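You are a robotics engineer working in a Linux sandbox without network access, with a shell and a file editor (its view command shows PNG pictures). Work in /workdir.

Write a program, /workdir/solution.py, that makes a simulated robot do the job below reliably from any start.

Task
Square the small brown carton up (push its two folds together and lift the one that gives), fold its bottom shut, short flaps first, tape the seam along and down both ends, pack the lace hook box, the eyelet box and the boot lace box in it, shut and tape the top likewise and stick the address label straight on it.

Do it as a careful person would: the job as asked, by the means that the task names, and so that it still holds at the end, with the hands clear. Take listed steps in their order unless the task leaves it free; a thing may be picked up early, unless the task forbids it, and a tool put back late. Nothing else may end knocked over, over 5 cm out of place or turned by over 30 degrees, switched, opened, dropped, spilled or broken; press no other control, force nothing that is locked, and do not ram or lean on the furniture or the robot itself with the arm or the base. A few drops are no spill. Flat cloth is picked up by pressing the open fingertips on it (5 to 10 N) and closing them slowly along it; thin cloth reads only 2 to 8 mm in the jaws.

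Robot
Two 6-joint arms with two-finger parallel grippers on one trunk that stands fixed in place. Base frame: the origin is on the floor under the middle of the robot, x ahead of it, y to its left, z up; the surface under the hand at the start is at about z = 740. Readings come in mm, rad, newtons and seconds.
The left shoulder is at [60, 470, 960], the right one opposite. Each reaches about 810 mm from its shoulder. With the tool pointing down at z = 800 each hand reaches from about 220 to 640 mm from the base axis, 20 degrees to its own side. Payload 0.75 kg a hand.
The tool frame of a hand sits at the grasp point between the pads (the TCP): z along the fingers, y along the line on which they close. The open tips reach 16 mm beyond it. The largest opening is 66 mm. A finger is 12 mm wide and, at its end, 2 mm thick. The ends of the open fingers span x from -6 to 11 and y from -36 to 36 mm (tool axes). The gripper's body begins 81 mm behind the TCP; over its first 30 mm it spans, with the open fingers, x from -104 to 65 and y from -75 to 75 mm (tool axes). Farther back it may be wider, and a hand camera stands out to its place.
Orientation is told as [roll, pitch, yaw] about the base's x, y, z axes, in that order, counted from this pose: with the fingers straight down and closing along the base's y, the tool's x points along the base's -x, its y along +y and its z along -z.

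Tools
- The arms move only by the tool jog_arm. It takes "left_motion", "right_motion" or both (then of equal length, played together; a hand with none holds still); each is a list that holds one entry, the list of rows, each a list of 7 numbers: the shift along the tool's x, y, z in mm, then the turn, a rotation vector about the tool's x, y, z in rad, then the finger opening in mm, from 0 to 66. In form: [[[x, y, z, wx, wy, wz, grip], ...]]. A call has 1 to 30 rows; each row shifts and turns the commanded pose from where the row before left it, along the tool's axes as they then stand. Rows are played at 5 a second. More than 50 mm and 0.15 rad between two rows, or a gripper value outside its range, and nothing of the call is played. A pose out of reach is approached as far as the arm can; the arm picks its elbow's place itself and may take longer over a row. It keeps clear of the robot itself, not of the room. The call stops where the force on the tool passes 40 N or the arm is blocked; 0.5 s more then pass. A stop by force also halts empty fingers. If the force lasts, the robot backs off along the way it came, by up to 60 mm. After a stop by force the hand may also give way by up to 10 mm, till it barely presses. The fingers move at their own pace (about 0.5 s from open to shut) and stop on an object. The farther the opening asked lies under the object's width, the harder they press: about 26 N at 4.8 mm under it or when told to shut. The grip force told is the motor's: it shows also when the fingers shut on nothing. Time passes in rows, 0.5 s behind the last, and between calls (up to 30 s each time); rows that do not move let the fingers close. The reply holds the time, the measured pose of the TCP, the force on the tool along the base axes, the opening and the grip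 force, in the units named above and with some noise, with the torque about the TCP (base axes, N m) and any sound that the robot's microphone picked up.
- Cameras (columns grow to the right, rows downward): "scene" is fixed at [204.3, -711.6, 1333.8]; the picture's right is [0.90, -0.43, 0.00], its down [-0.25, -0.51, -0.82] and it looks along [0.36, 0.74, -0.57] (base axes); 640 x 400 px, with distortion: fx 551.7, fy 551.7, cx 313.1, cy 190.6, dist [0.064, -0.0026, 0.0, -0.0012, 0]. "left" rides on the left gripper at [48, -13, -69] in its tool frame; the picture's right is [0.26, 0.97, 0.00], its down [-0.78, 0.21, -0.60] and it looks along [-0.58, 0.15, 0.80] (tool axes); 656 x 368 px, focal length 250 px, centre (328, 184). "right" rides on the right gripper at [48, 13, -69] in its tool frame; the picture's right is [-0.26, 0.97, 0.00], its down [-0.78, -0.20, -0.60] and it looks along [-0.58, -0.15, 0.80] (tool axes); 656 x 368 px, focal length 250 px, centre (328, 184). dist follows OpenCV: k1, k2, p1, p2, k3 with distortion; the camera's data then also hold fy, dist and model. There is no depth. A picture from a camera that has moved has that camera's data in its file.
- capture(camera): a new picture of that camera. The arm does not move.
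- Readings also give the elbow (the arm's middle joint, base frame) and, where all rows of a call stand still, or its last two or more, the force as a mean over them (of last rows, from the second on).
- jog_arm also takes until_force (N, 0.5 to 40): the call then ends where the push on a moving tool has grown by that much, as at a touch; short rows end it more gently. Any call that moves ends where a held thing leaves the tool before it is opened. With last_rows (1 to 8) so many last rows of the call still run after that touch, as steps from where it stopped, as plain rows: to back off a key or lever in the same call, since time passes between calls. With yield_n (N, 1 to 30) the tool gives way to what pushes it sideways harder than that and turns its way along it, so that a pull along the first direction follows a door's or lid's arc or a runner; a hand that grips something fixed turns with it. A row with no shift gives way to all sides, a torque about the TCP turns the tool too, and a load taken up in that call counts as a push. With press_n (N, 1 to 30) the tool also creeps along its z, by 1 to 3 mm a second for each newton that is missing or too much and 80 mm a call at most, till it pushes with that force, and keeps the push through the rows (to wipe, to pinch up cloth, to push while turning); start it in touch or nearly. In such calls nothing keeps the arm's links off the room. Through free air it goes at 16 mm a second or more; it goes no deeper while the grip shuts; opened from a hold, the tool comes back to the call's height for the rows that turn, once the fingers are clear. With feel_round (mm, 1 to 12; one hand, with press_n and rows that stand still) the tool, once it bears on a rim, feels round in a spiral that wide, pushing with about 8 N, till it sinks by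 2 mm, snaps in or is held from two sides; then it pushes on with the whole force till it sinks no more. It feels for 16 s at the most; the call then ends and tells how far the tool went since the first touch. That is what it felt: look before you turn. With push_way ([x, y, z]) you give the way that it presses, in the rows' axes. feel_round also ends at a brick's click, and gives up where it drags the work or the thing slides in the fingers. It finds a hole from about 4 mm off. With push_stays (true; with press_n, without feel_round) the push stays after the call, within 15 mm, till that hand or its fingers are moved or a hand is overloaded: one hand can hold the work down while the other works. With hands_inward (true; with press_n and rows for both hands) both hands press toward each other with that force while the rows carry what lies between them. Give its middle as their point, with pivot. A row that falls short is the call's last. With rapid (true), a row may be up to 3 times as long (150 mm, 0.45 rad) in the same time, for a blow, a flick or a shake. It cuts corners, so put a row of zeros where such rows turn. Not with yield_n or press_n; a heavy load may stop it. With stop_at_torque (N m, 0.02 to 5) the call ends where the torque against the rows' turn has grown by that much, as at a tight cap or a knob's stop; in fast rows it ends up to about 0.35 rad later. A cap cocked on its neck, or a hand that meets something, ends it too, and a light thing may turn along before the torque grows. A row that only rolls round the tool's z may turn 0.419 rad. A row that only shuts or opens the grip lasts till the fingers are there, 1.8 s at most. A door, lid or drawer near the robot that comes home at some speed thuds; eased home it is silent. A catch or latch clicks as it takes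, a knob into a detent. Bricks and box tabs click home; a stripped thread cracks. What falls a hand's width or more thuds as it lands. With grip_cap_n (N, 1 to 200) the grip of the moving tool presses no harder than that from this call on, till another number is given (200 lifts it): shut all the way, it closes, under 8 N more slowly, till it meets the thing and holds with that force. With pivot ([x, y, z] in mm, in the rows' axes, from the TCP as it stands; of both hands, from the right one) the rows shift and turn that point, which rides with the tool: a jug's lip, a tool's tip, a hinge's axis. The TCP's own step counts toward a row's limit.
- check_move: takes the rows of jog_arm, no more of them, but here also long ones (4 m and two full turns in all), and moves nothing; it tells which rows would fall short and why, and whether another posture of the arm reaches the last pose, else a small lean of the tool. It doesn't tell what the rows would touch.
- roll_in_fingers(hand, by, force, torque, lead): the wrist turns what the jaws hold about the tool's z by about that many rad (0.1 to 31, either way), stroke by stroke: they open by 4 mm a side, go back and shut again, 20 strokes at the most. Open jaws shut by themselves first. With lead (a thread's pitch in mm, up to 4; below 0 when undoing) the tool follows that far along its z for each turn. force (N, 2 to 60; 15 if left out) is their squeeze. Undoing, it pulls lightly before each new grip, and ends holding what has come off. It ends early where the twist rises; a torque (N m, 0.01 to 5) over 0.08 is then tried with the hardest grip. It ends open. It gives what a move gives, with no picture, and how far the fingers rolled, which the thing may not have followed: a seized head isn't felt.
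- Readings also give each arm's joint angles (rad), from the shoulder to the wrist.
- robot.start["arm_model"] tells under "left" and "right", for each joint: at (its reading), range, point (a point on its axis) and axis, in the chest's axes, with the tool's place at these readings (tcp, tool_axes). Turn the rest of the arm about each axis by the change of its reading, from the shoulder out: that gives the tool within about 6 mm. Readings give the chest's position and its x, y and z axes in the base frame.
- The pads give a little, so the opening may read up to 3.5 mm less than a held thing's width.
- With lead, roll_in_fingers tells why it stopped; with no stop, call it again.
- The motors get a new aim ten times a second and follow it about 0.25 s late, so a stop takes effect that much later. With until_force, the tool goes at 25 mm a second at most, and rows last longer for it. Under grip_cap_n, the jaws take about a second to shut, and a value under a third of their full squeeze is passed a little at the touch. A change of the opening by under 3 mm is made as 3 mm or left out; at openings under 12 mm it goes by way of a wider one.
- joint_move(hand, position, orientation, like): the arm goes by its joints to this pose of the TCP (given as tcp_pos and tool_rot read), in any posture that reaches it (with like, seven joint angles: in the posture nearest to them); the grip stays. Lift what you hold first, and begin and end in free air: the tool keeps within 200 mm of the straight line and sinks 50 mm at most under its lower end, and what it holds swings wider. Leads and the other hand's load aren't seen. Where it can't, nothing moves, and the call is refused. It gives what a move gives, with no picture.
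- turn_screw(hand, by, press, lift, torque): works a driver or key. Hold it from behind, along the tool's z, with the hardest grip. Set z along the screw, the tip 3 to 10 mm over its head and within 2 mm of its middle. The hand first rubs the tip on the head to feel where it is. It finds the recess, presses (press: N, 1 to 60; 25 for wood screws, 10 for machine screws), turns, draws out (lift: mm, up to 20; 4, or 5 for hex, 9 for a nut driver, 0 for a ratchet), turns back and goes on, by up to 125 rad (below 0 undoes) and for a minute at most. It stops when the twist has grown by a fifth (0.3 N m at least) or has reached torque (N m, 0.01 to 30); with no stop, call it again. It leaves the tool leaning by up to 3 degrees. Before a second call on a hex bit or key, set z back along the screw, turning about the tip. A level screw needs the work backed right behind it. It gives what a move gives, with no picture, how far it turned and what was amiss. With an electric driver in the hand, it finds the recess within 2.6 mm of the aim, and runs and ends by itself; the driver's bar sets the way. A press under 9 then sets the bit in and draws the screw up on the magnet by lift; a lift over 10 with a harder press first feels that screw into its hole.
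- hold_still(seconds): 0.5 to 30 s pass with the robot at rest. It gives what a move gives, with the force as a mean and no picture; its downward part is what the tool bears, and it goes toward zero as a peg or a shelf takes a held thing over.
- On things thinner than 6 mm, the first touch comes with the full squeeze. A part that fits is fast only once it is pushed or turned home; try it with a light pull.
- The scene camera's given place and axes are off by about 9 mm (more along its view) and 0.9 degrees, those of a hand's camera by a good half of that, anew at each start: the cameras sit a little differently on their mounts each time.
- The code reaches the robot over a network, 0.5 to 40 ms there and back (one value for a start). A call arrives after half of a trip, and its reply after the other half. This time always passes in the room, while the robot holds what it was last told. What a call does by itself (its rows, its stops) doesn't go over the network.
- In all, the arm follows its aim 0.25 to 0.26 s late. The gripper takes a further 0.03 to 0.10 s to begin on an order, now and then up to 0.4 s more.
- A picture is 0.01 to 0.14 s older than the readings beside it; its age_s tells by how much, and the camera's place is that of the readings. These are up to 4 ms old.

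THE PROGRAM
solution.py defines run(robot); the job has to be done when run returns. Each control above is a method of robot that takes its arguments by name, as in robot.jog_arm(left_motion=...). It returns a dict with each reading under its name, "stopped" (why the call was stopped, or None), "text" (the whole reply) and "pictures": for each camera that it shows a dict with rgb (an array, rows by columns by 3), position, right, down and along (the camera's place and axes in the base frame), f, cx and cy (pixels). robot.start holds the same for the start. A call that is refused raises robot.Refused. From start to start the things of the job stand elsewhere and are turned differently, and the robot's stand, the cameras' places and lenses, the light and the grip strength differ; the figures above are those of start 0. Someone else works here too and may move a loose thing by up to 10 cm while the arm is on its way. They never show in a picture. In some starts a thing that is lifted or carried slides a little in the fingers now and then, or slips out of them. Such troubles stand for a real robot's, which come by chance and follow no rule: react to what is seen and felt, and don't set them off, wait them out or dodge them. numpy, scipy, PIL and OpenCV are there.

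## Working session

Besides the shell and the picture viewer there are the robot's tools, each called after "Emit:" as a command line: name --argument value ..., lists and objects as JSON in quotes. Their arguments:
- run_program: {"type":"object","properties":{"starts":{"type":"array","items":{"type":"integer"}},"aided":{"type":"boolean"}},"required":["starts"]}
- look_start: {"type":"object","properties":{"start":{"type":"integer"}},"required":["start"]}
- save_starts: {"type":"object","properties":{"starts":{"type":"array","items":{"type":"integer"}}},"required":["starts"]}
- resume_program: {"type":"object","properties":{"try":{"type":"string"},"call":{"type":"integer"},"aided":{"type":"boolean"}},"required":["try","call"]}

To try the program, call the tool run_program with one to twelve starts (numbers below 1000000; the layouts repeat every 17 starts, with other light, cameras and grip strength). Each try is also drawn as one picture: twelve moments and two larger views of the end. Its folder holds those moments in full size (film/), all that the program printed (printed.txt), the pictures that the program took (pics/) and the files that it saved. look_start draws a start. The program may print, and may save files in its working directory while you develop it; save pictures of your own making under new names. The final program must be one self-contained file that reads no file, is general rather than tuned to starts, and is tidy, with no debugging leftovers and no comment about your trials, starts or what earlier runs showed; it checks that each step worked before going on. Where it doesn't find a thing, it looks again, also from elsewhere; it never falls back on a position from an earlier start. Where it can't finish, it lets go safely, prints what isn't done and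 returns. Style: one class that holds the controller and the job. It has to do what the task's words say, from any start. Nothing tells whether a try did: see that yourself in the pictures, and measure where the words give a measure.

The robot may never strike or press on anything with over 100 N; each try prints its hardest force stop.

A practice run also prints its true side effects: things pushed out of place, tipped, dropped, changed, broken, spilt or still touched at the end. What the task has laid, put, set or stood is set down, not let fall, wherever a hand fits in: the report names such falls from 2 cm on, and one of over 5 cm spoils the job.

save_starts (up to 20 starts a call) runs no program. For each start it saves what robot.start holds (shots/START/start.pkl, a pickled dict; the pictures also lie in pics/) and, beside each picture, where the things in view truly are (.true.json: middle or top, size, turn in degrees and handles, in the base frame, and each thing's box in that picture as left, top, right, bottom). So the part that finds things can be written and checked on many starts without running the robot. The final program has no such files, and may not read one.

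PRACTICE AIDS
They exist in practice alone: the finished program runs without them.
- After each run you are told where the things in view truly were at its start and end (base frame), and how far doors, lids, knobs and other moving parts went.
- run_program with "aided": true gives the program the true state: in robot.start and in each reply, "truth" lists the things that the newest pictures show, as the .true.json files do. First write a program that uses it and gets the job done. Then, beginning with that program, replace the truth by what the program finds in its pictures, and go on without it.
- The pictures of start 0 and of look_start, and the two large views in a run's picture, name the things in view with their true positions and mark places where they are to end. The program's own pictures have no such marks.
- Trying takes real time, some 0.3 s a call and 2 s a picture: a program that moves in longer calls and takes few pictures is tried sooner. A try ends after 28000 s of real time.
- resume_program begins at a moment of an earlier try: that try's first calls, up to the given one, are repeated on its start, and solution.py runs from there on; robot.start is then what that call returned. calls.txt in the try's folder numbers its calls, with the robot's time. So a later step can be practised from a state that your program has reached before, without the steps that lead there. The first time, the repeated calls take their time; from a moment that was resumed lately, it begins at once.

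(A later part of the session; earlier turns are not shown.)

```bash
cd /workdir && cat src/30_vision.py src/40_survey.py
```

```text
    # -------------------------------------------------------------------------------------------------- pictures

    def snap(self, camera):
        """A new picture, freed of distortion and of the camera's colour cast."""
        picture = self.robot.capture(camera=camera)['pictures'][camera]
        rgb = picture['rgb']
        place = picture['position'], np.c_[picture['right'], picture['down'], picture['along']]
        view = Record(camera=camera, f=picture['f'], centre=np.array([picture['cx'], picture['cy']]), scores={},
                      weight=1.0 if camera in SIDE else 0.35)
        if 'dist' in picture:
            matrix = np.array([[view.f, 0, picture['cx']], [0, picture['fy'], picture['cy']], [0, 0, 1]])
            rgb = cv2.undistort(rgb, matrix, np.array(picture['dist']), None, matrix * [1, view.f / picture['fy'], 1])
        if camera in SIDE:
            p, axes = self.read_pose(camera)
            point, turned = self.nominal.setdefault(camera, (axes.T @ (place[0] - p), axes.T @ place[1]))
            view.q = self.read_joints(camera, tip_at(place[0], place[1] @ turned.T, point))
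        self.nominal.setdefault(camera, place)
        smooth = cv2.GaussianBlur(rgb.astype(np.float32), (0, 0), 0.8) + 4
        view.chroma, view.bright = np.log(smooth[..., [0, 2]] / smooth[..., [1]]), smooth.max(2)
        mat = (view.chroma[..., 0] < -0.1) & (view.chroma[..., 1] < 0.05) & (view.bright > 60) & (view.bright < 250)
        known = self.mat_colour.setdefault(camera, [])
        view.white = 1.2 * np.median(view.bright[mat]) if mat.mean() > 0.03 else 190
        if mat.mean() > 0.03:
            known.append(np.median(view.chroma[mat], 0))
        view.chroma -= np.median(known, 0) if known else (-0.25, -0.2)
        return view

    def lens(self, view):
        """Where the camera truly was, and its axes."""
        mount, (p, axes) = self.mount[view.camera], self.nominal[view.camera]
        p, axes = p + mount[:3], turn(mount[3:]) @ axes
        if view.camera == 'scene':
            return p, axes
        tcp, tool = forward(view.camera, view.q + self.arm[view.camera].offset)
        return tcp + tool @ p, tool @ axes

    @staticmethod
    def project(view, lens, points):
        local = (points - lens[0]) @ lens[1]
        return view.centre + view.f * local[..., :2] / np.maximum(local[..., 2:], 1)

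    @staticmethod
    def evidence(view, colours):
        """For each pixel: 1 where it has one of the colours, -1 where it has not, 0 where the dark robot may be."""
        if colours not in view.scores:
            away = {name: np.min([np.hypot(view.chroma[..., 0] - a, view.chroma[..., 1] - b) for a, b in shades], 0)
                    for name, shades in COLOURS.items()}
            light, score = view.bright / view.white, -1

            def nearness(names):
                own, rest = ([away[name] for name in away if (name in names) == wanted] for wanted in (True, False))
                return np.clip((np.min(rest, 0) - np.min(own, 0)) / 0.25, -1, 1)

            grey = nearness({'white'})
            if set(colours) - {'white'}:
                score = nearness(set(colours) - {'white'}) * np.clip((view.bright - 32) / 22, 0, 1)
                score *= np.where(grey > 0, np.clip(10 * light - 4.5, 0, 1), 1)
            if 'white' in colours:
                score = np.maximum(score, np.minimum(grey, np.clip((light - 0.92) / 0.2, -(len(colours) == 1), 1)))
            view.scores[colours] = score.astype(np.float32)
        return view.scores[colours]

    def outlines(self, view, lens, parts):
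        """The outline of each part in the picture, and each of its corners as a mix of the part's points."""
        found = []
        for part in parts:
            depth, mix = (part - lens[0]) @ lens[1][:, 2] - 12, np.eye(len(part))
            if depth.min() < 0:
                i, j = np.nonzero((depth[:, None] >= 0) & (depth < 0))
                t = (depth[i] / (depth[i] - depth[j]))[:, None]
                mix = np.vstack([mix[depth >= 0], mix[i] * (1 - t) + mix[j] * t])
            pixels = self.project(view, lens, mix @ part).astype(np.float32)
            hull = cv2.convexHull(pixels, returnPoints=False)[:, 0] if len(mix) else []
            found.append((pixels[hull], mix[hull]))
        return found

    @staticmethod
    def silhouette(view, outlines):
        mask = np.zeros(view.bright.shape, np.uint8)
        for pixels, _ in outlines:
            if len(pixels):
                cv2.fillConvexPoly(mask, np.round(pixels * 8).astype(np.int32), 1, shift=3)
        return mask

    def share(self, views, colours, parts):
        """Of the pixels in which the parts should show, the share that has the colours."""
        scores = np.concatenate([self.evidence(view, colours)[self.silhouette(
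            view, self.outlines(view, self.lens(view), parts)) > 0] for view in views])
        return (scores > 0.3).sum() / max(20, (np.abs(scores) > 0.3).sum())

    def edges(self, view, colours, parts, reach):
        """Pair points on the silhouette's rim with the picture's edges within this many pixels of them."""
        lens, points = self.lens(view), np.vstack(parts)
        outlines, first, mixes, normals = self.outlines(view, lens, parts), 0, [np.zeros((0, len(points)))], [[0, 0]]
        for part, (pixels, mix) in zip(parts, outlines):
            for i in range(len(pixels)):
                side = pixels[i] - pixels[i - 1]
                count = int(min(np.hypot(*side) / 5 + 0.6, 70))
                t = (np.arange(count)[:, None] + 0.5) / max(count, 1)
                mixes.append(np.zeros((count, len(points))))
                mixes[-1][:, first:first + len(part)] = mix[i - 1] * (1 - t) + mix[i] * t
                normals += [np.array([side[1], -side[0]]) / (np.hypot(*side) + 1e-9)] * count
            first += len(part)
        mix, normal = np.vstack(mixes), np.reshape(normals[1:], (-1, 2))
        pixel = self.project(view, lens, mix @ points)
        rim = map_coordinates(self.silhouette(view, outlines), (pixel + 1.8 * normal).T[::-1], order=0, cval=1) == 0
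        mix, normal, pixel = mix[rim], normal[rim], pixel[rim]
        offsets = np.arange(-reach - 3, reach + 3.1, 0.5)
        line = pixel[:, None] + normal[:, None] * offsets[:, None]
        profile = map_coordinates(self.evidence(view, colours), line.T[::-1], order=1).T
        window = np.lib.stride_tricks.sliding_window_view(profile, 13, axis=1)
        inner, outer = window[..., :5].mean(2), window[..., 8:].mean(2)
        fall = np.minimum(inner, -outer)
        best = (fall - 0.25 * np.abs(offsets[6:-6]) / reach - 0.3 * np.abs(window[..., 6])).argmax(1)
        each = np.arange(len(best))
        good = fall[each, best] > 0.4
        crossing = offsets[6 + best] + 0.25 * np.clip(window[each, best, 2:11].sum(1), -4, 4)
        middle = window[:, window.shape[1] // 2]
        in_sight = good | (np.minimum(np.abs(middle[:, 1]), np.abs(middle[:, 11])) > 0.5)
        return Record(view=view, mix=mix[good], normal=normal[good], in_sight=in_sight.sum(),
                      level=((pixel * normal).sum(1) + crossing)[good])

    def slips(self, edges, parts):
        """By how many pixels the rim of the parts lies off each edge."""
        pixels = self.project(edges.view, self.lens(edges.view), edges.mix @ np.vstack(parts))
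        return (pixels * edges.normal).sum(1) - edges.level

    def align(self, views, colours, shape, guess, spread, reaches):
        """Fit a shape's parameters to the edges; gives them, and the share of the rim in sight that lies on one."""
        free, at = np.flatnonzero(spread), np.array(guess, float)
        scale = np.array(spread, float)[free]

        def residuals(values):
            at[free] = values
            parts = shape(at)
            slips = [self.slips(edges, parts) * edges.view.weight / max(1, reach / 5) for edges in paired]
            soft = np.concatenate(slips)
            return np.r_[np.sign(soft) * np.sqrt(np.log1p(soft ** 2)), 2 * (values - np.take(guess, free)) / scale]

        for reach in reaches:
            paired = [self.edges(view, colours, shape(at), reach) for view in views]
            at[free] = least_squares(residuals, at[free].copy(), x_scale=scale, diff_step=None, max_nfev=12).x
        close = sum((np.abs(self.slips(edges, shape(at))) < 2).sum() * edges.view.weight for edges in paired)
        return at, close / max(25, sum(edges.in_sight * edges.view.weight for edges in paired))

    def climb(self, views, colours, shape, guess, spread):
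        """Shift a shape's parameters step by step till it covers as much of its colours as it can."""
        lenses = [self.lens(view) for view in views]

        def cover(at):
            parts = shape(at)
            return sum(view.weight * float(np.vdot(self.evidence(view, colours), self.silhouette(
                view, self.outlines(view, lens, parts)))) for view, lens in zip(views, lenses))

        at, best = np.array(guess, float), cover(guess)
        for size in (1, 0.5, 0.25, 0.12, 0.06):
            for _ in range(8):
                before = best
                for i, sign in product(np.flatnonzero(spread), (1, -1)):
                    trial = at + np.eye(len(at))[i] * sign * size * spread[i]
                    value = cover(trial)
                    if value > best + 15 * size:
                        at, best = trial, value
                if best == before:
                    break
        return at

    def plan_view(self, views, colours, z):
        """The evidence as it falls on a level plane over the table, in cells of 5 mm; also the cells' places."""
        cells = np.stack(np.meshgrid(np.arange(160, 720, 5.0), np.arange(-800, 520, 5.0), [z], indexing='ij'), 3)[:, :, 0]
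        seen = np.array([map_coordinates(self.evidence(view, colours), self.project(
            view, self.lens(view), cells).T[::-1], order=1).T for view in views])
        return seen.sum(0) / np.maximum(np.abs(seen).sum(0), 1), cells

    def scan(self, views, thing):
        """Search the table for the place and yaw at which a thing that shows all the marking colours fits best."""
        z = min(np.vstack(thing.shape(thing.at))[:, 2].max() - 3, TABLE + 80)
        seen, cells = self.plan_view(views, thing.colours, z)
        marked = [np.maximum(self.plan_view(views, (mark,), z)[0], 0) for mark in thing.marks]
        best = -np.inf, thing.at
        for yaw in thing.yaws:
            inside = np.zeros((121, 121), np.uint8)
            for part in thing.shape(np.r_[0, 0, yaw, thing.at[3:]]):
                cv2.fillConvexPoly(inside, cv2.convexHull(np.round(part[:, 1::-1] / 5 + 60).astype(np.int32)), 1)
            near = cv2.dilate(inside, np.ones((7, 7), np.uint8))
            match = cv2.filter2D(seen, -1, 1.5 * inside - 0.5 * near, borderType=cv2.BORDER_CONSTANT)
            for mark in marked:
                match *= np.minimum(1, cv2.filter2D(mark, -1, near / (0.15 * inside.sum())))
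            if match.max() > best[0]:
                best = match.max(), np.r_[cells.reshape(-1, 3)[match.argmax(), :2], yaw, thing.at[3:]]
        return best[1]

    def measure(self, views, thing, guess):
        """Fit a thing to the views, starting from a guess; gives the fit and its support."""
        rough = np.maximum(self.climb(views, thing.colours, thing.shape, guess, thing.spread), thing.least)
        at, support = self.align(views, thing.colours, thing.shape, rough, thing.spread, (7, 4, 3))
        return np.maximum(at, thing.least), support

    def vantage(self, hand, target, azimuth, dip, distance, roll=0):
        """The pose from which the hand's camera sees the target in this direction, clear of the fingers."""
        axes = pointing(azimuth, dip, roll) @ spin(1, np.radians(14))
        return tip_at(target - distance * pointing(azimuth, dip)[:, 2], axes, np.array([48, 13 * SIDE[hand], -69]))

    def peek(self, hand, target, azimuth, dip, distance):
        """A picture of the target from as near to this direction and distance as the arm gets."""
        changes = product((0, 15, -15, 35, -35, 60, -60, 90, -90), (0, 12, -12, 25, -25), (0, 40, -40, 90, 160),
                          (0, 30, -30, 70, -70))
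        ranked = sorted(changes, key=lambda change: np.abs(change) @ [1, 1.2, 0.35, 0.5])
        self.prepare(hand, ((None, [self.vantage(hand, target, azimuth + a, dip + b, distance + c, roll)])
                            for a, b, c, roll in ranked), enough=20)
        return self.snap(hand)

    # ---------------------------------------------------------------------------------------------------- survey

    def calibration_poses(self, hand, count):
        """Joint angles, as different from each other as can be, at which the hand's camera sees the flat carton."""
        carton, obstacles, usable = self.things['carton'].at, self.obstacles(), []
        for _ in range(2500):
            target = np.r_[carton[:2], TABLE] + yawed(carton[2]) @ self.random.uniform([-70, -80, 0], [210, 80, 0])
            pose = self.vantage(hand, target, *self.random.uniform([-180, 35, 200, -180], [180, 90, 430, 180]))
            q = inverse(hand, [pose], self.random.choice([1, -1]))
            if np.isfinite(q).all() and abs(q[0, 4]) > 0.3 and self.room(hand, q, obstacles)[0] > 25:
                usable.append(q[0])
        usable, chosen = np.array(usable), [self.arm[hand].goal]
        for _ in range(count):
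            nearest = np.linalg.norm((usable[:, None] - chosen) * [2, 2, 2, 1, 1.5, 1], axis=2).min(1)
            chosen.append(usable[nearest.argmax()])
        for i in range(1, count):
            chosen[i:] = sorted(chosen[i:], key=lambda q: len(joint_line(chosen[i - 1], q)))
        return chosen[1:]

    def calibrate(self, views):
        """Find the joints' offsets and the cameras' mounts from views of the flat carton; gives the fit's support."""
        carton = self.things['carton']

        def shape(values):
            self.mount = dict(zip(self.mount, values[3:21].reshape(3, 6).copy()))
            for hand, offset in zip(SIDE, np.radians(values[21:]).reshape(2, 6)):
                arm = self.arm[hand]
                arm.goal, arm.offset = arm.goal + offset - arm.offset, offset
            return carton.shape(np.r_[values[:3], carton.at[3]])

        spread = [40, 40, 8] + [15, 15, 15, 1.5, 1.5, 1.5] + [12, 12, 12, 1, 1, 1] * 2 + [2, 1, 1, 5, 5, 5] * 2
        values, support = self.align(views, carton.colours, shape, np.r_[carton.at[:3], np.zeros(30)], spread,
                                     (45, 30, 20, 12, 7, 4, 3))
        shape(values)
        carton.at[:3] = values[:3]
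        return support

    def overview(self, hand, spread=0):
        """Pictures of a hand's half of the table, taken from a little elsewhere if a spread is given."""
        side, views = SIDE[hand], []
        for x, y in product((320, 490), [170 if hand == 'left' else -500]):
            target = np.r_[[x, y] + self.random.normal(0, spread, 2), TABLE + 30]
            views.append(self.peek(hand, target, side * self.random.normal(12, spread), 70, 370))
        return views

    def add(self, name, shape, at, marks=(), more=(), spread=(12, 12, 8, 0), yaws=range(-90, 90, 10), bulk=None):
        """Enter a thing: its shape, the parameters of that and their spread, its colours, and what it fills."""
        self.things[name] = Record(shape=shape, at=np.array(at, float), spread=spread, marks=marks, colours=marks + more,
                                   yaws=yaws, bulk=bulk, least=-np.inf)
        return self.things[name]

    def recognise(self, name, views, guess):
        """Fit a thing to the views from this guess on, and take the fit if they bear it out."""
        thing = self.things[name]
        at, support = self.measure(views, thing, guess)
        if support > 0.45 and self.share(views, thing.colours, thing.shape(at)) > 0.6:
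            thing.at = at
        return thing.at is at

    def find(self, name, views, hand):
        """Search the table for a thing; if these views do not show it well, look again from elsewhere."""
        for attempt in range(4):
            if self.recognise(name, views, self.scan(views, self.things[name])):
                return
            views = self.overview(hand, 40) + (self.overview(other(hand), 40) if attempt else [])
        raise RuntimeError(f'the {name} was not found')

    def refresh(self, name, views, hand):
        """Measure a thing anew, or search for it if it has gone; gives how far it is from where it was thought."""
        thing = self.things[name]
        before = thing.at
        if not self.recognise(name, views, before):
            self.find(name, views, hand)
        return np.linalg.norm(thing.at[:2] - before[:2]) + 1.5 * abs(wrap(thing.at[2] - before[2], 180))

    def inspect(self, name, *hands, dip=50, distance=380):
        """Measure a thing with these hands' cameras and the scene camera; gives the views."""
        middle, views = np.vstack(self.things[name].shape(self.things[name].at)).mean(0), []
        for hand in hands:
            views.append(self.peek(hand, middle, bearing(middle - shoulder(hand)), dip, distance))
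            self.park(hand)
        views.append(self.snap('scene'))
        self.refresh(name, views, hands[0])
        return views

    def reach_for(self, hand, name, way, choices, opening, ignore=()):
        """Go to the start of the best way to a thing, and again as long as it is then seen elsewhere; gives the way."""
        for _ in range(4):
            choice = self.prepare(hand, ((choice, way(*choice)) for choice in choices), (name, *ignore), opening)
            goal = self.arm[hand].goal
            if self.refresh(name, [self.snap(hand)], hand) < 15 and self.arm[hand].goal is goal:
                return way(*choice)
        raise RuntimeError(f'the {name} does not stay in its place')

    def survey(self):
        """Calibrate on the flat carton, then find everything else."""
        self.add('unknown', resting([block((520, 1400, 85))]), (450, -100, 0, TABLE))
        for camera in self.mount:
            self.snap(camera)
        for hand in SIDE:
            self.park(hand)
        carton = self.add('carton', lying_carton, (400, 0, 0, 2), ('card',), ('amber',), yaws=range(-175, 0, 5))
        for _ in range(3):
            views = [self.snap('scene')]
            self.find('carton', views, 'right')
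            for hand in SIDE:
                for q in self.calibration_poses(hand, 11):
                    with suppress(RuntimeError):
                        self.travel(hand, q)
                        views.append(self.snap(hand))
                self.park(hand)
            views.append(self.snap('scene'))
            before, after = (self.measure([view], carton, carton.at)[0] for view in (views[0], views[-1]))
            if np.abs(before - after).max() < 4 and self.calibrate(views[:-1]) > 0.7:
                break
        else:
            raise RuntimeError('the cameras could not be calibrated')
        left, right = self.overview('left') + views[-1:], self.overview('right') + views[-1:]
        for name, (colour, size) in GOODS.items():
            self.add(name, resting([block(size)]), (400, 0, 0, TABLE + BOARD[2]), (colour, 'white'))
            self.find(name, left, 'left')
        board = self.add('board', resting([block(BOARD)]), (400, 0, 0, TABLE), ('card',))
        board.at = self.measure(left, board, np.r_[self.things['eyelet box'].at[:3], TABLE])[0]
        self.add('label', resting([block(LABEL)]), (400, 0, 0, TABLE + FEEDER[2]), ('white',),
                 bulk=resting([block(LABEL), block(FEEDER, 25) - Z * FEEDER[2]]))
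        self.find('label', left, 'left')
        self.add('tape gun', resting(GUN_BODY[:2]), (400, 0, 0, TABLE + 29), ('red', 'amber'), ('cloth',),
                 yaws=range(-180, 180, 10), bulk=resting(GUN_BODY))
        self.find('tape gun', right, 'right')
        del self.things['unknown']
```

```bash
cd /workdir && cat src/50_square.py
```

```text
    # ----------------------------------------------------------------------------------- squaring and standing up

    def by_lying(self, along, up):
        """A point by the lying carton: from the middle of its lower wall toward its right fold, and over the table."""
        at = self.things['carton'].at
        return np.r_[at[:2], TABLE + up] + along * level(at[2])

    def lower_finger(self, along, up, axes, out):
        """The pose that has the end of the lower finger, this far off the tool's axis, at a point by the carton."""
        return tip_at(self.by_lying(along, up), axes, FINGERTIP - Y * out * np.sign(axes[2, 1]))

    def stop_way(self, heading, dip, roll):
        """How the shut left fingers come to stand on the table, with their upper edge against the left fold."""
        axes = pointing(self.things['carton'].at[2] + heading, dip, roll)
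        return [self.lower_finger(along, up, axes, 2.5) for along, up in ((-140, 95), (-114, 12), (-104, 0))]

    def hook(self, roll, angle, out=0, dx=0, dz=0):
        """The pose of the right fingertip at the right fold, or this far out from it, with the carton thus open."""
        along, up, _ = blend(X, Y, angle) * (2 * SHORT + 1 + out)
        axes = pointing(self.things['carton'].at[2] + 180, 65, roll)
        return self.lower_finger(LONG + along + dx, CARD + up + dz, axes, 20)

    def hook_way(self, roll):
        first = self.things['carton'].at[3]
        return [self.hook(roll, first, 15, 0, 85), self.hook(roll, first, 11)] + [
            self.hook(roll, angle) for angle in np.linspace(first, 133, 6)]

    def squaring_room(self, enough):
        """The least room that hands and carton would have in squaring it and standing it up, where it lies."""
        at, ignore = self.things['carton'].at, ('carton', 'table', *SIDE)
        room = self.leeway(lying_carton(np.r_[at[:3], 133]), 'carton', fixtures=False)
        for hand, way, choices, opening in (('right', self.hook_way, ROLLS, 40), ('left', self.stop_way, STOPS, 0),
                                            ('right', self.raising_way, RAISINGS, 52)):
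            if room >= enough:
                options = ((choice, way(*choice)) for choice in choices)
                room = min(room, self.choose(hand, options, ignore, opening, enough).room)
        return room

    def roomy_place(self):
        """The nearest place for the flat carton that leaves good room to work, or else as much as there is."""
        here = self.things['carton'].at
        places = [np.array([*place, here[3]], float)
                  for place in product(range(340, 480, 15), range(-240, -50, 15), range(-111, -68, 7))]
        places.sort(key=lambda at: np.linalg.norm((at - here) * [1, 1, 3, 0]))
        for enough, at in product((16, 10, 5, 0), places):
            with self.supposing('carton', at):
                if self.leeway(lying_carton(at), 'carton') > enough and self.squaring_room(enough) >= enough:
                    return at
        raise RuntimeError('there is no room to square the carton')

    def slide_flat(self):
        """Press both right fingertips on the flat carton and slide it to where there is room to work on it."""
        carton, goal = self.things['carton'], self.roomy_place()

        def way(heading, dip):
            pose = tip_at(np.array([SHORT, 0, 3 * CARD]), pointing(heading, dip))
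            start, end = (absolute((np.r_[at[:2], TABLE], yawed(at[2])), pose) for at in (carton.at, goal))
            return [shifted(start, 130 * Z), start, end, shifted(end, 40 * Z)]

        _, start, end, above = self.reach_for('right', 'carton', way, list(product((90, 135), (86, 80))), 66, ['table'])
        self.move(right=shifted(start, 12 * Z))
        self.move(4, 3, right=(*start, -14 * Z))
        self.move(8, right=(*end, 5 * unit(end[0] - start[0]) - 14 * Z))
        self.move(4, 3, right=end)
        carton.at = goal
        self.move(8, right=above)
        self.inspect('carton', 'right')

    def break_open(self, roll, height):
        """Push the flat carton's folds together and lift the right one, which gives only if met at its crease."""
        carton, along = self.things['carton'], level(self.things['carton'].at[2])
        stop = self.aim('left')
        self.move(4, 2, right=(*self.hook(roll, 0, 10, 0, -CARD), -8 * Z))
        table = self.miss('right')[2]
        self.move(3, right=self.hook(roll, 0, 8, 0, table + height - CARD))
        self.settle('right', within=0.5)
        for angle, force in ((0, 6), (0, 22), (17, 22), (35, 10)):
            rise = 0 if angle else height - CARD
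            self.move(5, 4, left=(*stop, force * along - 6 * Z),
                      right=(*self.hook(roll, angle, 0, 0, table + rise), -force * along))
            spare = (self.miss('right') - self.miss('left')) @ along
            if (angle, force) == (0, 6):
                carton.at[:2] += np.clip(spare + 1, -8, 8) * along[:2]
            elif spare < -10:
                self.move(5, right=self.hook(roll, angle, 0, 0, 25), left=shifted(stop, 15 * Z))
                return False
        if spare > 7:
            self.move(5, right=(*self.hook(roll, 2, 0, 0, table), -10 * along), left=(*stop, 10 * along))
            self.move(5, right=self.hook(roll, 2, 10, 0, table), left=shifted(stop, -5 * along))
        return spare <= 7

    def square_up(self):
        """Open the flat carton, and lean it over the other way till its creases let it stand square."""
        carton, heights = self.things['carton'], [9.5, 10.5, 8.5, 9.5, 11.5, 7.5, 9.5]
        carton.spread, carton.least = (12, 12, 5, 20), (-np.inf, -np.inf, -np.inf, 2)
        while carton.at[3] < 84:
            if not heights:
                raise RuntimeError('the carton does not open square')
            for enough in (8, 6, 3, 0):
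                if carton.at[3] < 8 and self.squaring_room(enough) < enough:
                    self.slide_flat()
            self.reach_for('left', 'carton', self.stop_way, STOPS, 0, ['table'])
            roll, = self.prepare('right', ((choice, self.hook_way(*choice)) for choice in ROLLS), ('carton', 'table'), 40)
            if self.refresh('carton', [self.snap('right'), self.snap('left')], 'right') < 15:
                self.open_carton(roll, heights.pop(0))
            self.inspect('carton', 'right')

    def open_carton(self, roll, height):
        carton = self.things['carton']
        axes, angle = self.aim('left')[1], carton.at[3]
        self.move(left=self.lower_finger(-114, 12, axes, 2.5), right=self.hook(roll, angle, 11, 0, 8))
        self.settle(*SIDE)
        self.move(4, left=(*self.lower_finger(-112, 0, axes, 2.5), -5 * Z))
        self.move(4, left=self.lower_finger(-104, self.miss('left')[2] - 1, axes, 2.5))
        if angle > 8 or self.break_open(roll, height):
            self.move(5, left=self.aim('left'), right=self.hook(roll, angle if angle > 8 else 35, 0, -8))
            self.play(right=[self.hook(roll, a, 0, -7) for a in np.linspace(max(angle, 35), 82, 13)])
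            if np.linalg.norm(self.miss('right')) > 18:
                self.play(right=[self.hook(roll, a, 0, -3) for a in range(77, 30, -5)])
                raise RuntimeError('the opening carton is caught on something')
            self.move(3, right=self.hook(roll, 82, 0, -6, -6))
            carton.at[3] = 90
            self.nudge('left', 15 * unit(Z - axes[:, 2]))
            self.withdraw('left', 190)
            self.play(right=[self.hook(roll, a, 0, -9, -6) for a in np.linspace(82, 130, 13)])
            self.wait(30)
            self.play(right=[self.hook(roll, a, 0, -9, np.interp(a, (70, 100, 130), (12, 0, -6)))
                             for a in range(125, 69, -5)])
            self.nudge('right', 40 * Z)
        else:
            self.withdraw('left')
        self.withdraw('right', 70)
        self.park('left')

    @staticmethod
    def pinch(crease, yaw, pitch, heading=0, aside=0, back=38):
        """The pose of the fingers on a long flap; it rises by this pitch from its crease, toward the carton's right."""
        axes = yawed(yaw - 90) @ spin(1, np.radians(pitch))
        return tip_at(crease + axes @ [-back, aside, 0], axes @ pointing(heading, 0, -90), 3 * X)

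    @staticmethod
    def right_crease(spot, rim):
        return np.r_[spot[:2], rim] + (SHORT + CARD / 2) * level(spot[2] - 90)

    def free_spot(self, spot, shape, ways=lambda at: []):
        """The place near this one where the standing carton has room, and each (hand, opening, poses) of the ways."""
        best, found = -np.inf, None
        for cost, shift in SHIFTS:
            at = np.r_[np.add(spot, shift), 90, np.zeros(4)]
            if 10 - cost > best:
                room = min(10, self.leeway(shape(at), 'carton') - 5)
                for hand, opening, poses in ways(at) if room - cost > best else []:
                    if room - cost > best:
                        room = min(room, self.choose(hand, [(None, poses)], ('carton', *SIDE), opening).room)
                if room > -3 and room - cost > best:
                    best, found = room - cost, at
        if found is None:
            raise RuntimeError('there is no free place for the carton')
        return found

    def raising_way(self, heading, dip, early, spot=FOLDING_SPOT):
        """How the right hand takes the lying carton by its upper bottom flap and stands it on its top flaps."""
        yaw = self.things['carton'].at[2] + 180
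        crease = self.by_lying(0, 2 * SHORT + 1.5 * CARD) + HIGH * level(yaw + 90)
        end = self.right_crease(spot, TABLE + FLAP + 2 * HIGH)
        rise = 40 * level(yaw - 90) * (1 - early) + early * (end - crease) * [1, 1, 0] + 90 * Z
        swing = [self.pinch(crease + rise * [t, t, np.sin(min(1, 1.6 * t) * np.pi / 2)], yaw, dip + (90 - dip) * t, heading)
                 for t in np.linspace(0, 1, 12)]
        before = shifted(swing[0], 62 * level(yaw + 90) - 3 * Z)
        rest = self.pinch(end, spot[2], 90, heading)
        return [shifted(before, 30 * Z), before, *swing, shifted(rest, 50 * Z), rest]

    def carry_by_flap(self, way):
        """Shut the fingers on a flap at the way's first pose, carry the carton along it and let go."""
        self.move(12, right=way[0])
        self.settle('right')
        if not 1 < self.fingers('right', 0) < 7:
            raise RuntimeError('the fingers missed the flap')
        self.play(right=[pose for a, b in zip(way, way[1:-1]) for pose in between(a, b, 15, 4.5)])
        self.set_down('right', way[-1], 28)
        self.fingers('right', 36)

    def stand_up(self):
        """Stand the squared carton on its top flaps."""
        carton, spot = self.things['carton'], self.free_spot(FOLDING_SPOT, upturned_carton)
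        way = self.reach_for('right', 'carton', self.raising_way, [(*choice, spot) for choice in RAISINGS], 52)
        self.move(right=way[1])
        self.carry_by_flap(way[2:])
        spot[3] = carton.at[3]
        self.stands(upturned_carton, spot, TABLE + FLAP + 2 * HIGH)
        self.nudge('right', -80 * self.aim('right')[1][:, 2])
        self.inspect('carton', 'right', 'left')

    def stands(self, shape, at, rim):
        """Note that the carton now stands with open flaps, whose long creases are at this height."""
        self.add('carton', shape, at, ('card',), ('amber',), (12, 12, 6, 5, 15, 15, 15, 15), range(-30, 150, 10)).rim = rim

    def working_ways(self, at):
        """The tightest ways that the hands take at the carton if it stands here: in taping it and turning it over."""
        with self.supposing('carton', at):
            ways = [('right', 22, self.far_way(FAR_PITCHES[-1]) + self.near_way(NEAR_PITCHES[-1])),
                    ('left', 50, [self.holding(-58, -2, 0, -35)[:2], self.holding(0, 55, 0, 0)[:2]])]
            if self.things['carton'].shape is upturned_carton:
                ways += self.turning_ways(np.r_[at[:2], TURNED_YAW])
            return ways

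    def shift_carton(self, spot):
        """Lift the empty carton by a long flap and stand it on the free place nearest to the spot."""
        carton = self.things['carton']
        spot = self.free_spot(spot, carton.shape, self.working_ways)

        def way(heading):
            pitch = 90 - carton.at[4]
            start = self.pinch(self.right_crease(carton.at, carton.rim), carton.at[2], pitch, heading)
            end = self.pinch(self.right_crease(spot, carton.rim), spot[2], pitch, heading)
            return [shifted(start, -85 * start[1][:, 2]), start, shifted(start, 28 * Z), shifted(end, 28 * Z), end]

        self.carry_by_flap(self.reach_for('right', 'carton', way, [(0,), (15,), (-15,)], 36)[1:])
        carton.at[:3] = spot[:3]
        self.nudge('right', -80 * self.aim('right')[1][:, 2])
        self.inspect('carton', 'right', 'left')
```

```bash
cd /workdir && cat src/60_shut.py
```

```text
    # ---------------------------------------------------------------------------------------------------- flaps

    def by_carton(self, along, across, up=0):
        """A point by the standing carton: from the middle of its upper creases toward its far end, left and up."""
        carton = self.things['carton']
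        x, y, yaw, corner = carton.at[:4]
        return np.r_[x, y, carton.rim + up] + along * level(yaw) + across * level(yaw + corner)

    def on_flap(self, flap, angle, radius, axes, aside=0, gap=0):
        """The pose with the fingertips on the outside of a flap (right, far, left, near) that is folded this far."""
        inward = level(self.things['carton'].at[2] + 90 + 90 * flap)
        crease = self.by_carton(*((0, -SHORT), (LONG, 0), (0, SHORT), (-LONG, 0))[flap], -CARD * (flap % 2))
        face = blend(-inward, Z, angle)
        gap += CARD + 5 * abs(axes[:, 0] @ face)
        return tip_at(crease + aside * np.cross(inward, Z) + radius * blend(Z, inward, angle) + gap * face, axes)

    def pushing(self, flap, angle, dips, roll, aside=0, gap=0):
        """The pose of a hand that folds a flap from behind; it dips more steeply as the flap goes down."""
        axes = pointing(self.things['carton'].at[2] + 90 + 90 * flap, np.interp(angle, (0, 90), dips), roll)
        return self.on_flap(flap, angle, np.interp(angle, (0, 90), (52, 47)), axes, aside, gap)

    def face_flaps(self, pushers, opening):
        """Bring each hand behind its flap; gives for each its pose as a function of the flap's angle."""
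        poses = {}
        for hand, (flap, dips, rolls, aside) in pushers.items():
            first = min(self.things['carton'].at[4 + flap], 0)

            def way(roll):
                behind = self.pushing(flap, first, dips, roll, aside, 30)
                return [shifted(behind, 40 * Z), behind] + [self.pushing(flap, a, dips, roll, aside) for a in (0, 50, 100)]

            roll = self.prepare(hand, ((roll, way(roll)) for roll in rolls), ['carton'], opening)
            poses[hand] = partial(self.pushing, flap, dips=dips, roll=roll, aside=aside)
        self.move(**{hand: poses[hand](min(self.things['carton'].at[4 + pushers[hand][0]], 0), gap=12) for hand in poses})
        self.settle(*poses)
        return poses

    def fold_both(self, poses, left, right):
        """Fold two flaps at once, each from one angle to another."""
        count = int(max(np.ptp(left), np.ptp(right)) / 5) + 2
        self.play(left=[poses['left'](a) for a in np.linspace(*left, count)],
                  right=[poses['right'](a) for a in np.linspace(*right, count)])

    def start_short_flaps(self):
        """Fold both short flaps in at once, since one hand alone would only push the empty carton away."""
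        poses = self.face_flaps({'right': (3, (35, 42), (180, 0), 0), 'left': (1, (35, 42), (0, 180), 0)}, 40)
        self.fold_both(poses, (0, 95), (0, 95))
        self.wait(3)
        self.fold_both(poses, (95, 35), (95, 35))
        self.things['carton'].at[[5, 7]] = 50
        for hand in SIDE:
            self.withdraw(hand, 70)
            self.park(hand)
        self.inspect('carton', 'right', 'left')
        if min(self.things['carton'].at[[5, 7]]) < 20:
            raise RuntimeError('a short flap still stands')

    def crease_short_flap(self, flap):
        """Fold a short flap in and squeeze it toward its wall, so far that it springs back only to level."""
        carton = self.things['carton']

        def pose(side, opening, inside, up):
            point = self.by_carton((2 - flap) * (LONG - inside + opening / 2), 20 * side, up - CARD)
            return tip_at(point, pointing(carton.at[2] + 90 * side, 83))

        ways = ((side, [pose(side, *station) for station in [(12, -34, 85), *CREASING]]) for side in (1, -1))
        side = self.prepare('right', ways, ['carton'], 12)
        self.move(right=pose(side, *CREASING[0]))
        self.settle('right')
        for station in CREASING[1:]:
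            self.arm['right'].grip = float(station[0])
            self.move(5, right=pose(side, *station))
        self.fingers('right', 19)
        squeeze = self.wait(15)['right_grasp_force']
        self.fingers('right', 66)
        self.nudge('right', 40 * Z, 6)
        self.nudge('right', 90 * Z)
        if squeeze < 1.5:
            raise RuntimeError('the fingers missed the short flap')
        carton.at[4 + flap] = 90

    def crease_short_flaps(self):
        for flap, hands in ((1, ['right']), (3, SIDE)):
            self.crease_short_flap(flap)
            self.inspect('carton', *hands)

    def holding(self, along, across, up, heading, force=0):
        """The pose of the open left fingertips on the shut long flaps."""
        axes = pointing(self.things['carton'].at[2] - 90 + heading, 35)
        return (*tip_at(self.by_carton(along, across, up), axes, FINGERTIP + 5 * X), -force * Z)

    def shut_long_flaps(self):
        """Fold the long flaps down, and leave the left hand on them with a fingertip on each."""
        carton = self.things['carton']
        poses = self.face_flaps({'right': (0, (45, 55), (180, 0), 10), 'left': (2, (38, 36), (0,), 35)}, 50)
        self.fold_both(poses, (0, 35), (0, 35))
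        if max(np.linalg.norm(self.miss(hand)) for hand in SIDE) > 19:
            self.fold_both(poses, (35, -10), (35, -10))
            self.caught = True
            raise RuntimeError('a long flap catches on a short one')
        for left, right in (((35, 20), (35, 70)), ((20, 15), (70, 100)), ((15, 98), (100, 100))):
            self.fold_both(poses, left, right)
        self.move(8, left=self.holding(-55, 14, 0, -30))
        self.move(5, left=self.holding(-58, -2, 0, -35))
        self.move(5, 4, left=self.holding(-58, -2, 0, -35, 20))
        carton.at[4:8] = 90
        self.withdraw('right', 100)
        views = [self.peek('right', self.by_carton(0, 0, -40), carton.at[2] + 45, 45, 330), self.snap('scene')]
        if not self.recognise('carton', views, carton.at) or self.flaps_open():
            raise RuntimeError('the long flaps are not held shut')

    # --------------------------------------------------------------------------------------------------- taping

    def place_of(self, name):
        at = self.things[name].at
        return np.r_[at[:2], at[3]], yawed(at[2])

    def take_up(self, hand, name, grip, weight=0):
        """Note that the hand now holds a thing; grip is the tool's pose in the thing's axes."""
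        arm = self.arm[hand]
        arm.held, arm.grasp = (name, self.things.pop(name)), grip
        thing = arm.held[1]
        points = (dots((thing.bulk or thing.shape)(np.zeros(4))) - grip[0]) @ grip[1]
        points = points[np.linalg.norm(points, axis=1) > 30]
        arm.spheres = np.c_[points, np.full(len(points), 3)][::len(points) // 150 + 1]
        arm.loads = [((GUN_ROLL - grip[0]) @ grip[1], weight * Z)]

    def put_down(self, hand):
        """Note that the hand holds its thing no longer; gives the thing."""
        arm = self.arm[hand]
        (name, thing), arm.held = arm.held, None
        arm.spheres, arm.loads, arm.tip = np.zeros((0, 4)), [], FINGERTIP
        self.things[name] = thing
        return thing

    def gun_way(self, dip):
        """How the right hand takes the lying gun: so that the handle's end comes to bear under the gripper's body."""
        place = self.place_of('tape gun')
        return [absolute(place, (GUN_GRIP + off, pointing(0, dip))) for off in ([-30, 0, 75], [-18, 0, 10], 0, 90 * Z)]

    def fetch_gun(self):
        arm = self.arm['right']
        _, near, grasp, above = self.reach_for('right', 'tape gun', self.gun_way, [(35,)], 54)
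        self.move(right=near)
        self.settle('right')
        self.move(10, right=grasp)
        self.settle('right')
        if not 16 < self.fingers('right', 0) < 28:
            raise RuntimeError("the fingers missed the gun's handle")
        if self.gun_home is None:
            self.gun_home = self.things['tape gun'].at
        self.take_up('right', 'tape gun', GUN_GRASP, GUN_WEIGHT)
        arm.tip = (GUN_ROLLER - GUN_GRIP) @ arm.grasp[1]
        self.move(12, right=above)

    def rolling(self, along, up, pitch, load=0, press=0):
        """The pose that has the gun's roller at this place on the seam's line, with the gun's nose down by pitch.

        Load 1 is a firm push toward the far end; the hand turns against the twist that this gives the gun.
        """
        yaw = self.things['carton'].at[2]
        gun, hand = yawed(yaw) @ spin(1, np.radians([pitch, pitch - GUN_TWIST * load])) @ np.c_[X, Z, -Y]
        grip = self.by_carton(along, 0, CARD + up) + gun @ (GUN_GRIP - GUN_ROLLER)
        return grip, hand @ GUN_GRASP[1], GUN_PUSH * load * level(yaw) - press * Z

    def far_way(self, pitch):
        """The gun's way from behind the carton up its far wall and onto the top."""
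        stations = (WALL + 30, 10, 72), (WALL + 12, -45, pitch), (WALL, -8, pitch, -1), (WALL + 3, 19, 74)
        return [self.rolling(*station)[:2] for station in stations]

    def near_way(self, pitch):
        """The gun's way along the top, down the near wall and away."""
        stations = ((84, 12, 68), (-88, 12, pitch + 3), (-WALL - 5, 16, pitch), (-WALL - 5, -20, pitch),
                    (-WALL, -52, pitch, 1), (-WALL - 12, -45, 48), (-WALL - 12, 45, 48))
        return [self.rolling(*station)[:2] for station in stations]

    def roll(self, *stations, step=6):
        for station in stations:
            self.move(step, 3, right=self.rolling(*station))

    def roll_on_wall(self, end, up, pitch, least):
        """Roll to this height on the far (1) or near (-1) wall, pressing ever harder till tape is heard to pay out."""
        rips = self.heard.count('rip')
        for load in np.arange(least, 1.7, 0.15):
            self.roll((end * WALL, up, pitch, -end * load), step=5)
            if self.heard.count('rip') > rips:
                return load
        raise RuntimeError('the tape did not stick')

    def touch_wall(self, end, up, pitch):
        """Stick the tape to a wall; gives a load under which it goes on sticking."""
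        load = max(self.roll_on_wall(end, up, pitch, 0.45) + 0.15, 0.9)
        self.roll((end * WALL, up, pitch, -end * load))
        return load

    def start_tape(self):
        """Roll the tape up the far wall and onto the top."""
        ways = (((far, near), self.far_way(far) + self.near_way(near)) for near in NEAR_PITCHES for far in FAR_PITCHES)
        pitch, _ = self.prepare('right', ways, ['carton', 'left'])
        self.move(12, right=self.rolling(WALL + 12, -45, pitch))
        self.settle('right')
        self.heard = ''
        self.roll_on_wall(1, -9, pitch, self.touch_wall(1, -45, pitch))
        self.roll((WALL + 3, -9, pitch), (WALL + 3, 20, 74), (82, 20, 68), (82, 12, 68, 0, 13), step=8)
        if self.miss('right')[2] < -13:
            raise RuntimeError('the roller did not get onto the top')

    def finish_tape(self):
        """With the left hand moved aside, roll the tape along the seam and down the near wall, and cut it there."""
        for station in ((-64, 0, 14, -35), (-68, 68, 19, -35), (-40, 70, 25, 0), (0, 55, 20, 0)):
            self.move(12, left=self.holding(*station))
        self.move(6, left=self.holding(0, 55, 0, 0, 20))
        ways = ((pitch, self.near_way(pitch)) for pitch in NEAR_PITCHES)
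        pitch = self.choose('right', ways, ['carton', 'left'], enough=6).choice
        self.roll((-20, 12, 55, 0, 13), (-88, 12, pitch + 3, 0, 13), step=8)
        self.roll((-92, 16, pitch + 1), (-WALL - 5, 14, pitch), (-WALL - 5, -20, pitch))
        load = self.touch_wall(-1, -22, pitch)
        self.torn = 'snap' in self.heard
        load = self.roll_on_wall(-1, -52, pitch, load)
        for tipped in (50, 58, 66):
            if self.heard.rfind('rip') > self.heard.rfind('snap'):
                self.roll((-WALL, -52, tipped, load), step=5)
        self.roll((-WALL - 12, -45, 48), (-WALL - 12, 45, 48), step=12)
        self.move(6, left=self.holding(0, 55, 12, 0))
        self.withdraw('left')

    def return_gun(self):
        """Lay the gun down where it was first taken from."""
        at = self.gun_home
        rest = absolute((np.r_[at[:2], at[3]], yawed(at[2])), GUN_GRASP)
        self.travel('right', self.choose('right', [(None, [shifted(rest, 90 * Z), rest])], ['table']).start)
        self.set_down('right', rest, 24)
        self.put_down('right').at, self.gun_home = at, None
        self.fingers('right', 54)
        self.move(10, right=shifted(rest, yawed(at[2]) @ [-18, 0, 10]))
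        self.move(right=shifted(rest, yawed(at[2]) @ [-30, 0, 85]))

    def taped(self):
        """Whether the flaps are shut and tape shows along the seam and down the ends, wherever a camera faces them."""
        views = self.inspect('carton', 'right', 'left', dip=35)
        yaw = self.things['carton'].at[2]
        stations = [(along, CARD, Z) for along in range(-90, 91, 45)]
        stations += [(end * (LONG + CARD), -down, end * level(yaw)) for end in (1, -1) for down in (10, 28)]
        for along, up, normal in stations:
            points, contrasts = np.array([self.by_carton(along, across, up) for across in (-8, 8, -52, -44, 44, 52)]), []
            for view in views:
                lens = self.lens(view)
                pixels = self.project(view, lens, points).T[::-1]
                if unit(lens[0] - points[0]) @ normal > 0.4 and map_coordinates(view.bright, pixels, order=1).min() > 35:
                    amber = map_coordinates(cv2.blur(view.chroma[..., 0] - view.chroma[..., 1], (3, 3)), pixels, order=1)
                    contrasts.append(amber[:2].min() - np.median(amber[2:]))
            if max(contrasts, default=1) < 0.15:
                return False
        return not self.flaps_open()

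    def flaps_open(self):
        return min(self.things['carton'].at[[4, 6]]) < 75

    def shut_and_tape(self):
        """Shut the flaps on top and tape them, as far as that is still to do."""
        if self.flaps_open() or self.torn or not self.taped():
            self.inspect('tape gun', 'right', dip=70, distance=330)
            self.hold_shut()
            self.fetch_gun()
            self.start_tape()
            self.finish_tape()
            self.return_gun()
            self.park('left')
            if self.torn or not self.taped():
                raise RuntimeError('the tape does not run along the seam and down both ends in one piece')
        elif self.gun_home is not None:
            self.inspect('tape gun', 'right', dip=70, distance=330)
            self.fetch_gun()
            self.return_gun()

    def hold_shut(self):
        """Shut what flaps are open, and hold them down with the left hand."""
        if not self.flaps_open():
            self.prepare('left', [(None, [self.holding(-58, -2, up, -35) for up in (60, 0)])], ['carton'], 50)
            self.move(8, left=self.holding(-58, -2, 5, -35))
            return self.move(5, 4, left=self.holding(-58, -2, 0, -35, 20))
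        if self.caught:
            self.crease_short_flaps()
            self.caught = False
        self.shut_long_flaps()

    # ---------------------------------------------------------------------------------------------- turning over

    def clamping(self, hand, spot, part, lift, gap=0, force=0):
        """The pose of a hand on its long wall, when this part of the carton's half turn to the spot is done."""
        at = self.things['carton'].at
        yaw = at[2] + (spot[2] - at[2]) * part - 12 * np.sin(np.pi * part)
        inward = level(yaw + 90 * SIDE[hand])
        turned = turn(180 * part * level(yaw - 90))
        low = (brick((-LONG - CARD, 0, -FLAP - 36), (LONG + CARD, 0, 68.5)) @ (turned @ yawed(yaw)).T)[:, 2].min()
        middle = np.r_[at[:2] + (spot[:2] - at[:2]) * part, TABLE - low + lift]
        if hand == 'left':
            axes = pointing(yaw - 90, 10)
        else:
            axes = frame(blend(inward, -turned[:, 2], 10 - 20 * part), turned[:, 2])
        return (*tip_at(middle - inward * (SHORT + CARD + gap + 5 * abs(axes[:, 0] @ inward)), axes), force * inward)

    def turning_ways(self, spot):
        ways = []
        for hand, opening in (('right', 56), ('left', 0)):
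            beside = self.clamping(hand, spot, 0, 0, 25)
            turning = [self.clamping(hand, spot, part, 22) for part in np.linspace(0, 1, 9)]
            ways.append((hand, opening, [shifted(beside, 60 * Z), beside, *turning, self.clamping(hand, spot, 1, 0, 20)]))
        return ways

    def turn_over(self):
        """Clamp the carton between both hands and turn it end over end; the shut left fingers are its pivot."""
        spot = self.free_spot((*self.things['carton'].at[:2], TURNED_YAW), upright_carton, self.turning_ways)

        def both(*where):
            return {hand: self.clamping(hand, spot, *where) for hand in SIDE}

        for hand, opening, way in self.turning_ways(spot):
            self.prepare(hand, [(None, way)], ['carton'], opening)
        self.move(**both(0, 0, 25))
        self.settle(*SIDE)
        self.move(8, **both(0, 0, 1))
        self.move(8, 4, **both(0, 0, 0, 18))
        self.move(5, **both(0, 22, 0, 18))
        self.play(**{hand: [self.clamping(hand, spot, t, 22, 0, 18) for t in np.linspace(0, 1, 46)] for hand in SIDE})
        self.move(4, **both(1, -1, 0, 18))
        self.move(4, 3, **both(1, -1))
        self.move(10, **both(1, 0, 20))
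        self.stands(upright_carton, spot, TABLE + CARD + 2 * HIGH - 1)
        for hand in SIDE:
            self.nudge(hand, 130 * Z)
        self.inspect('carton', 'right', 'left')
```

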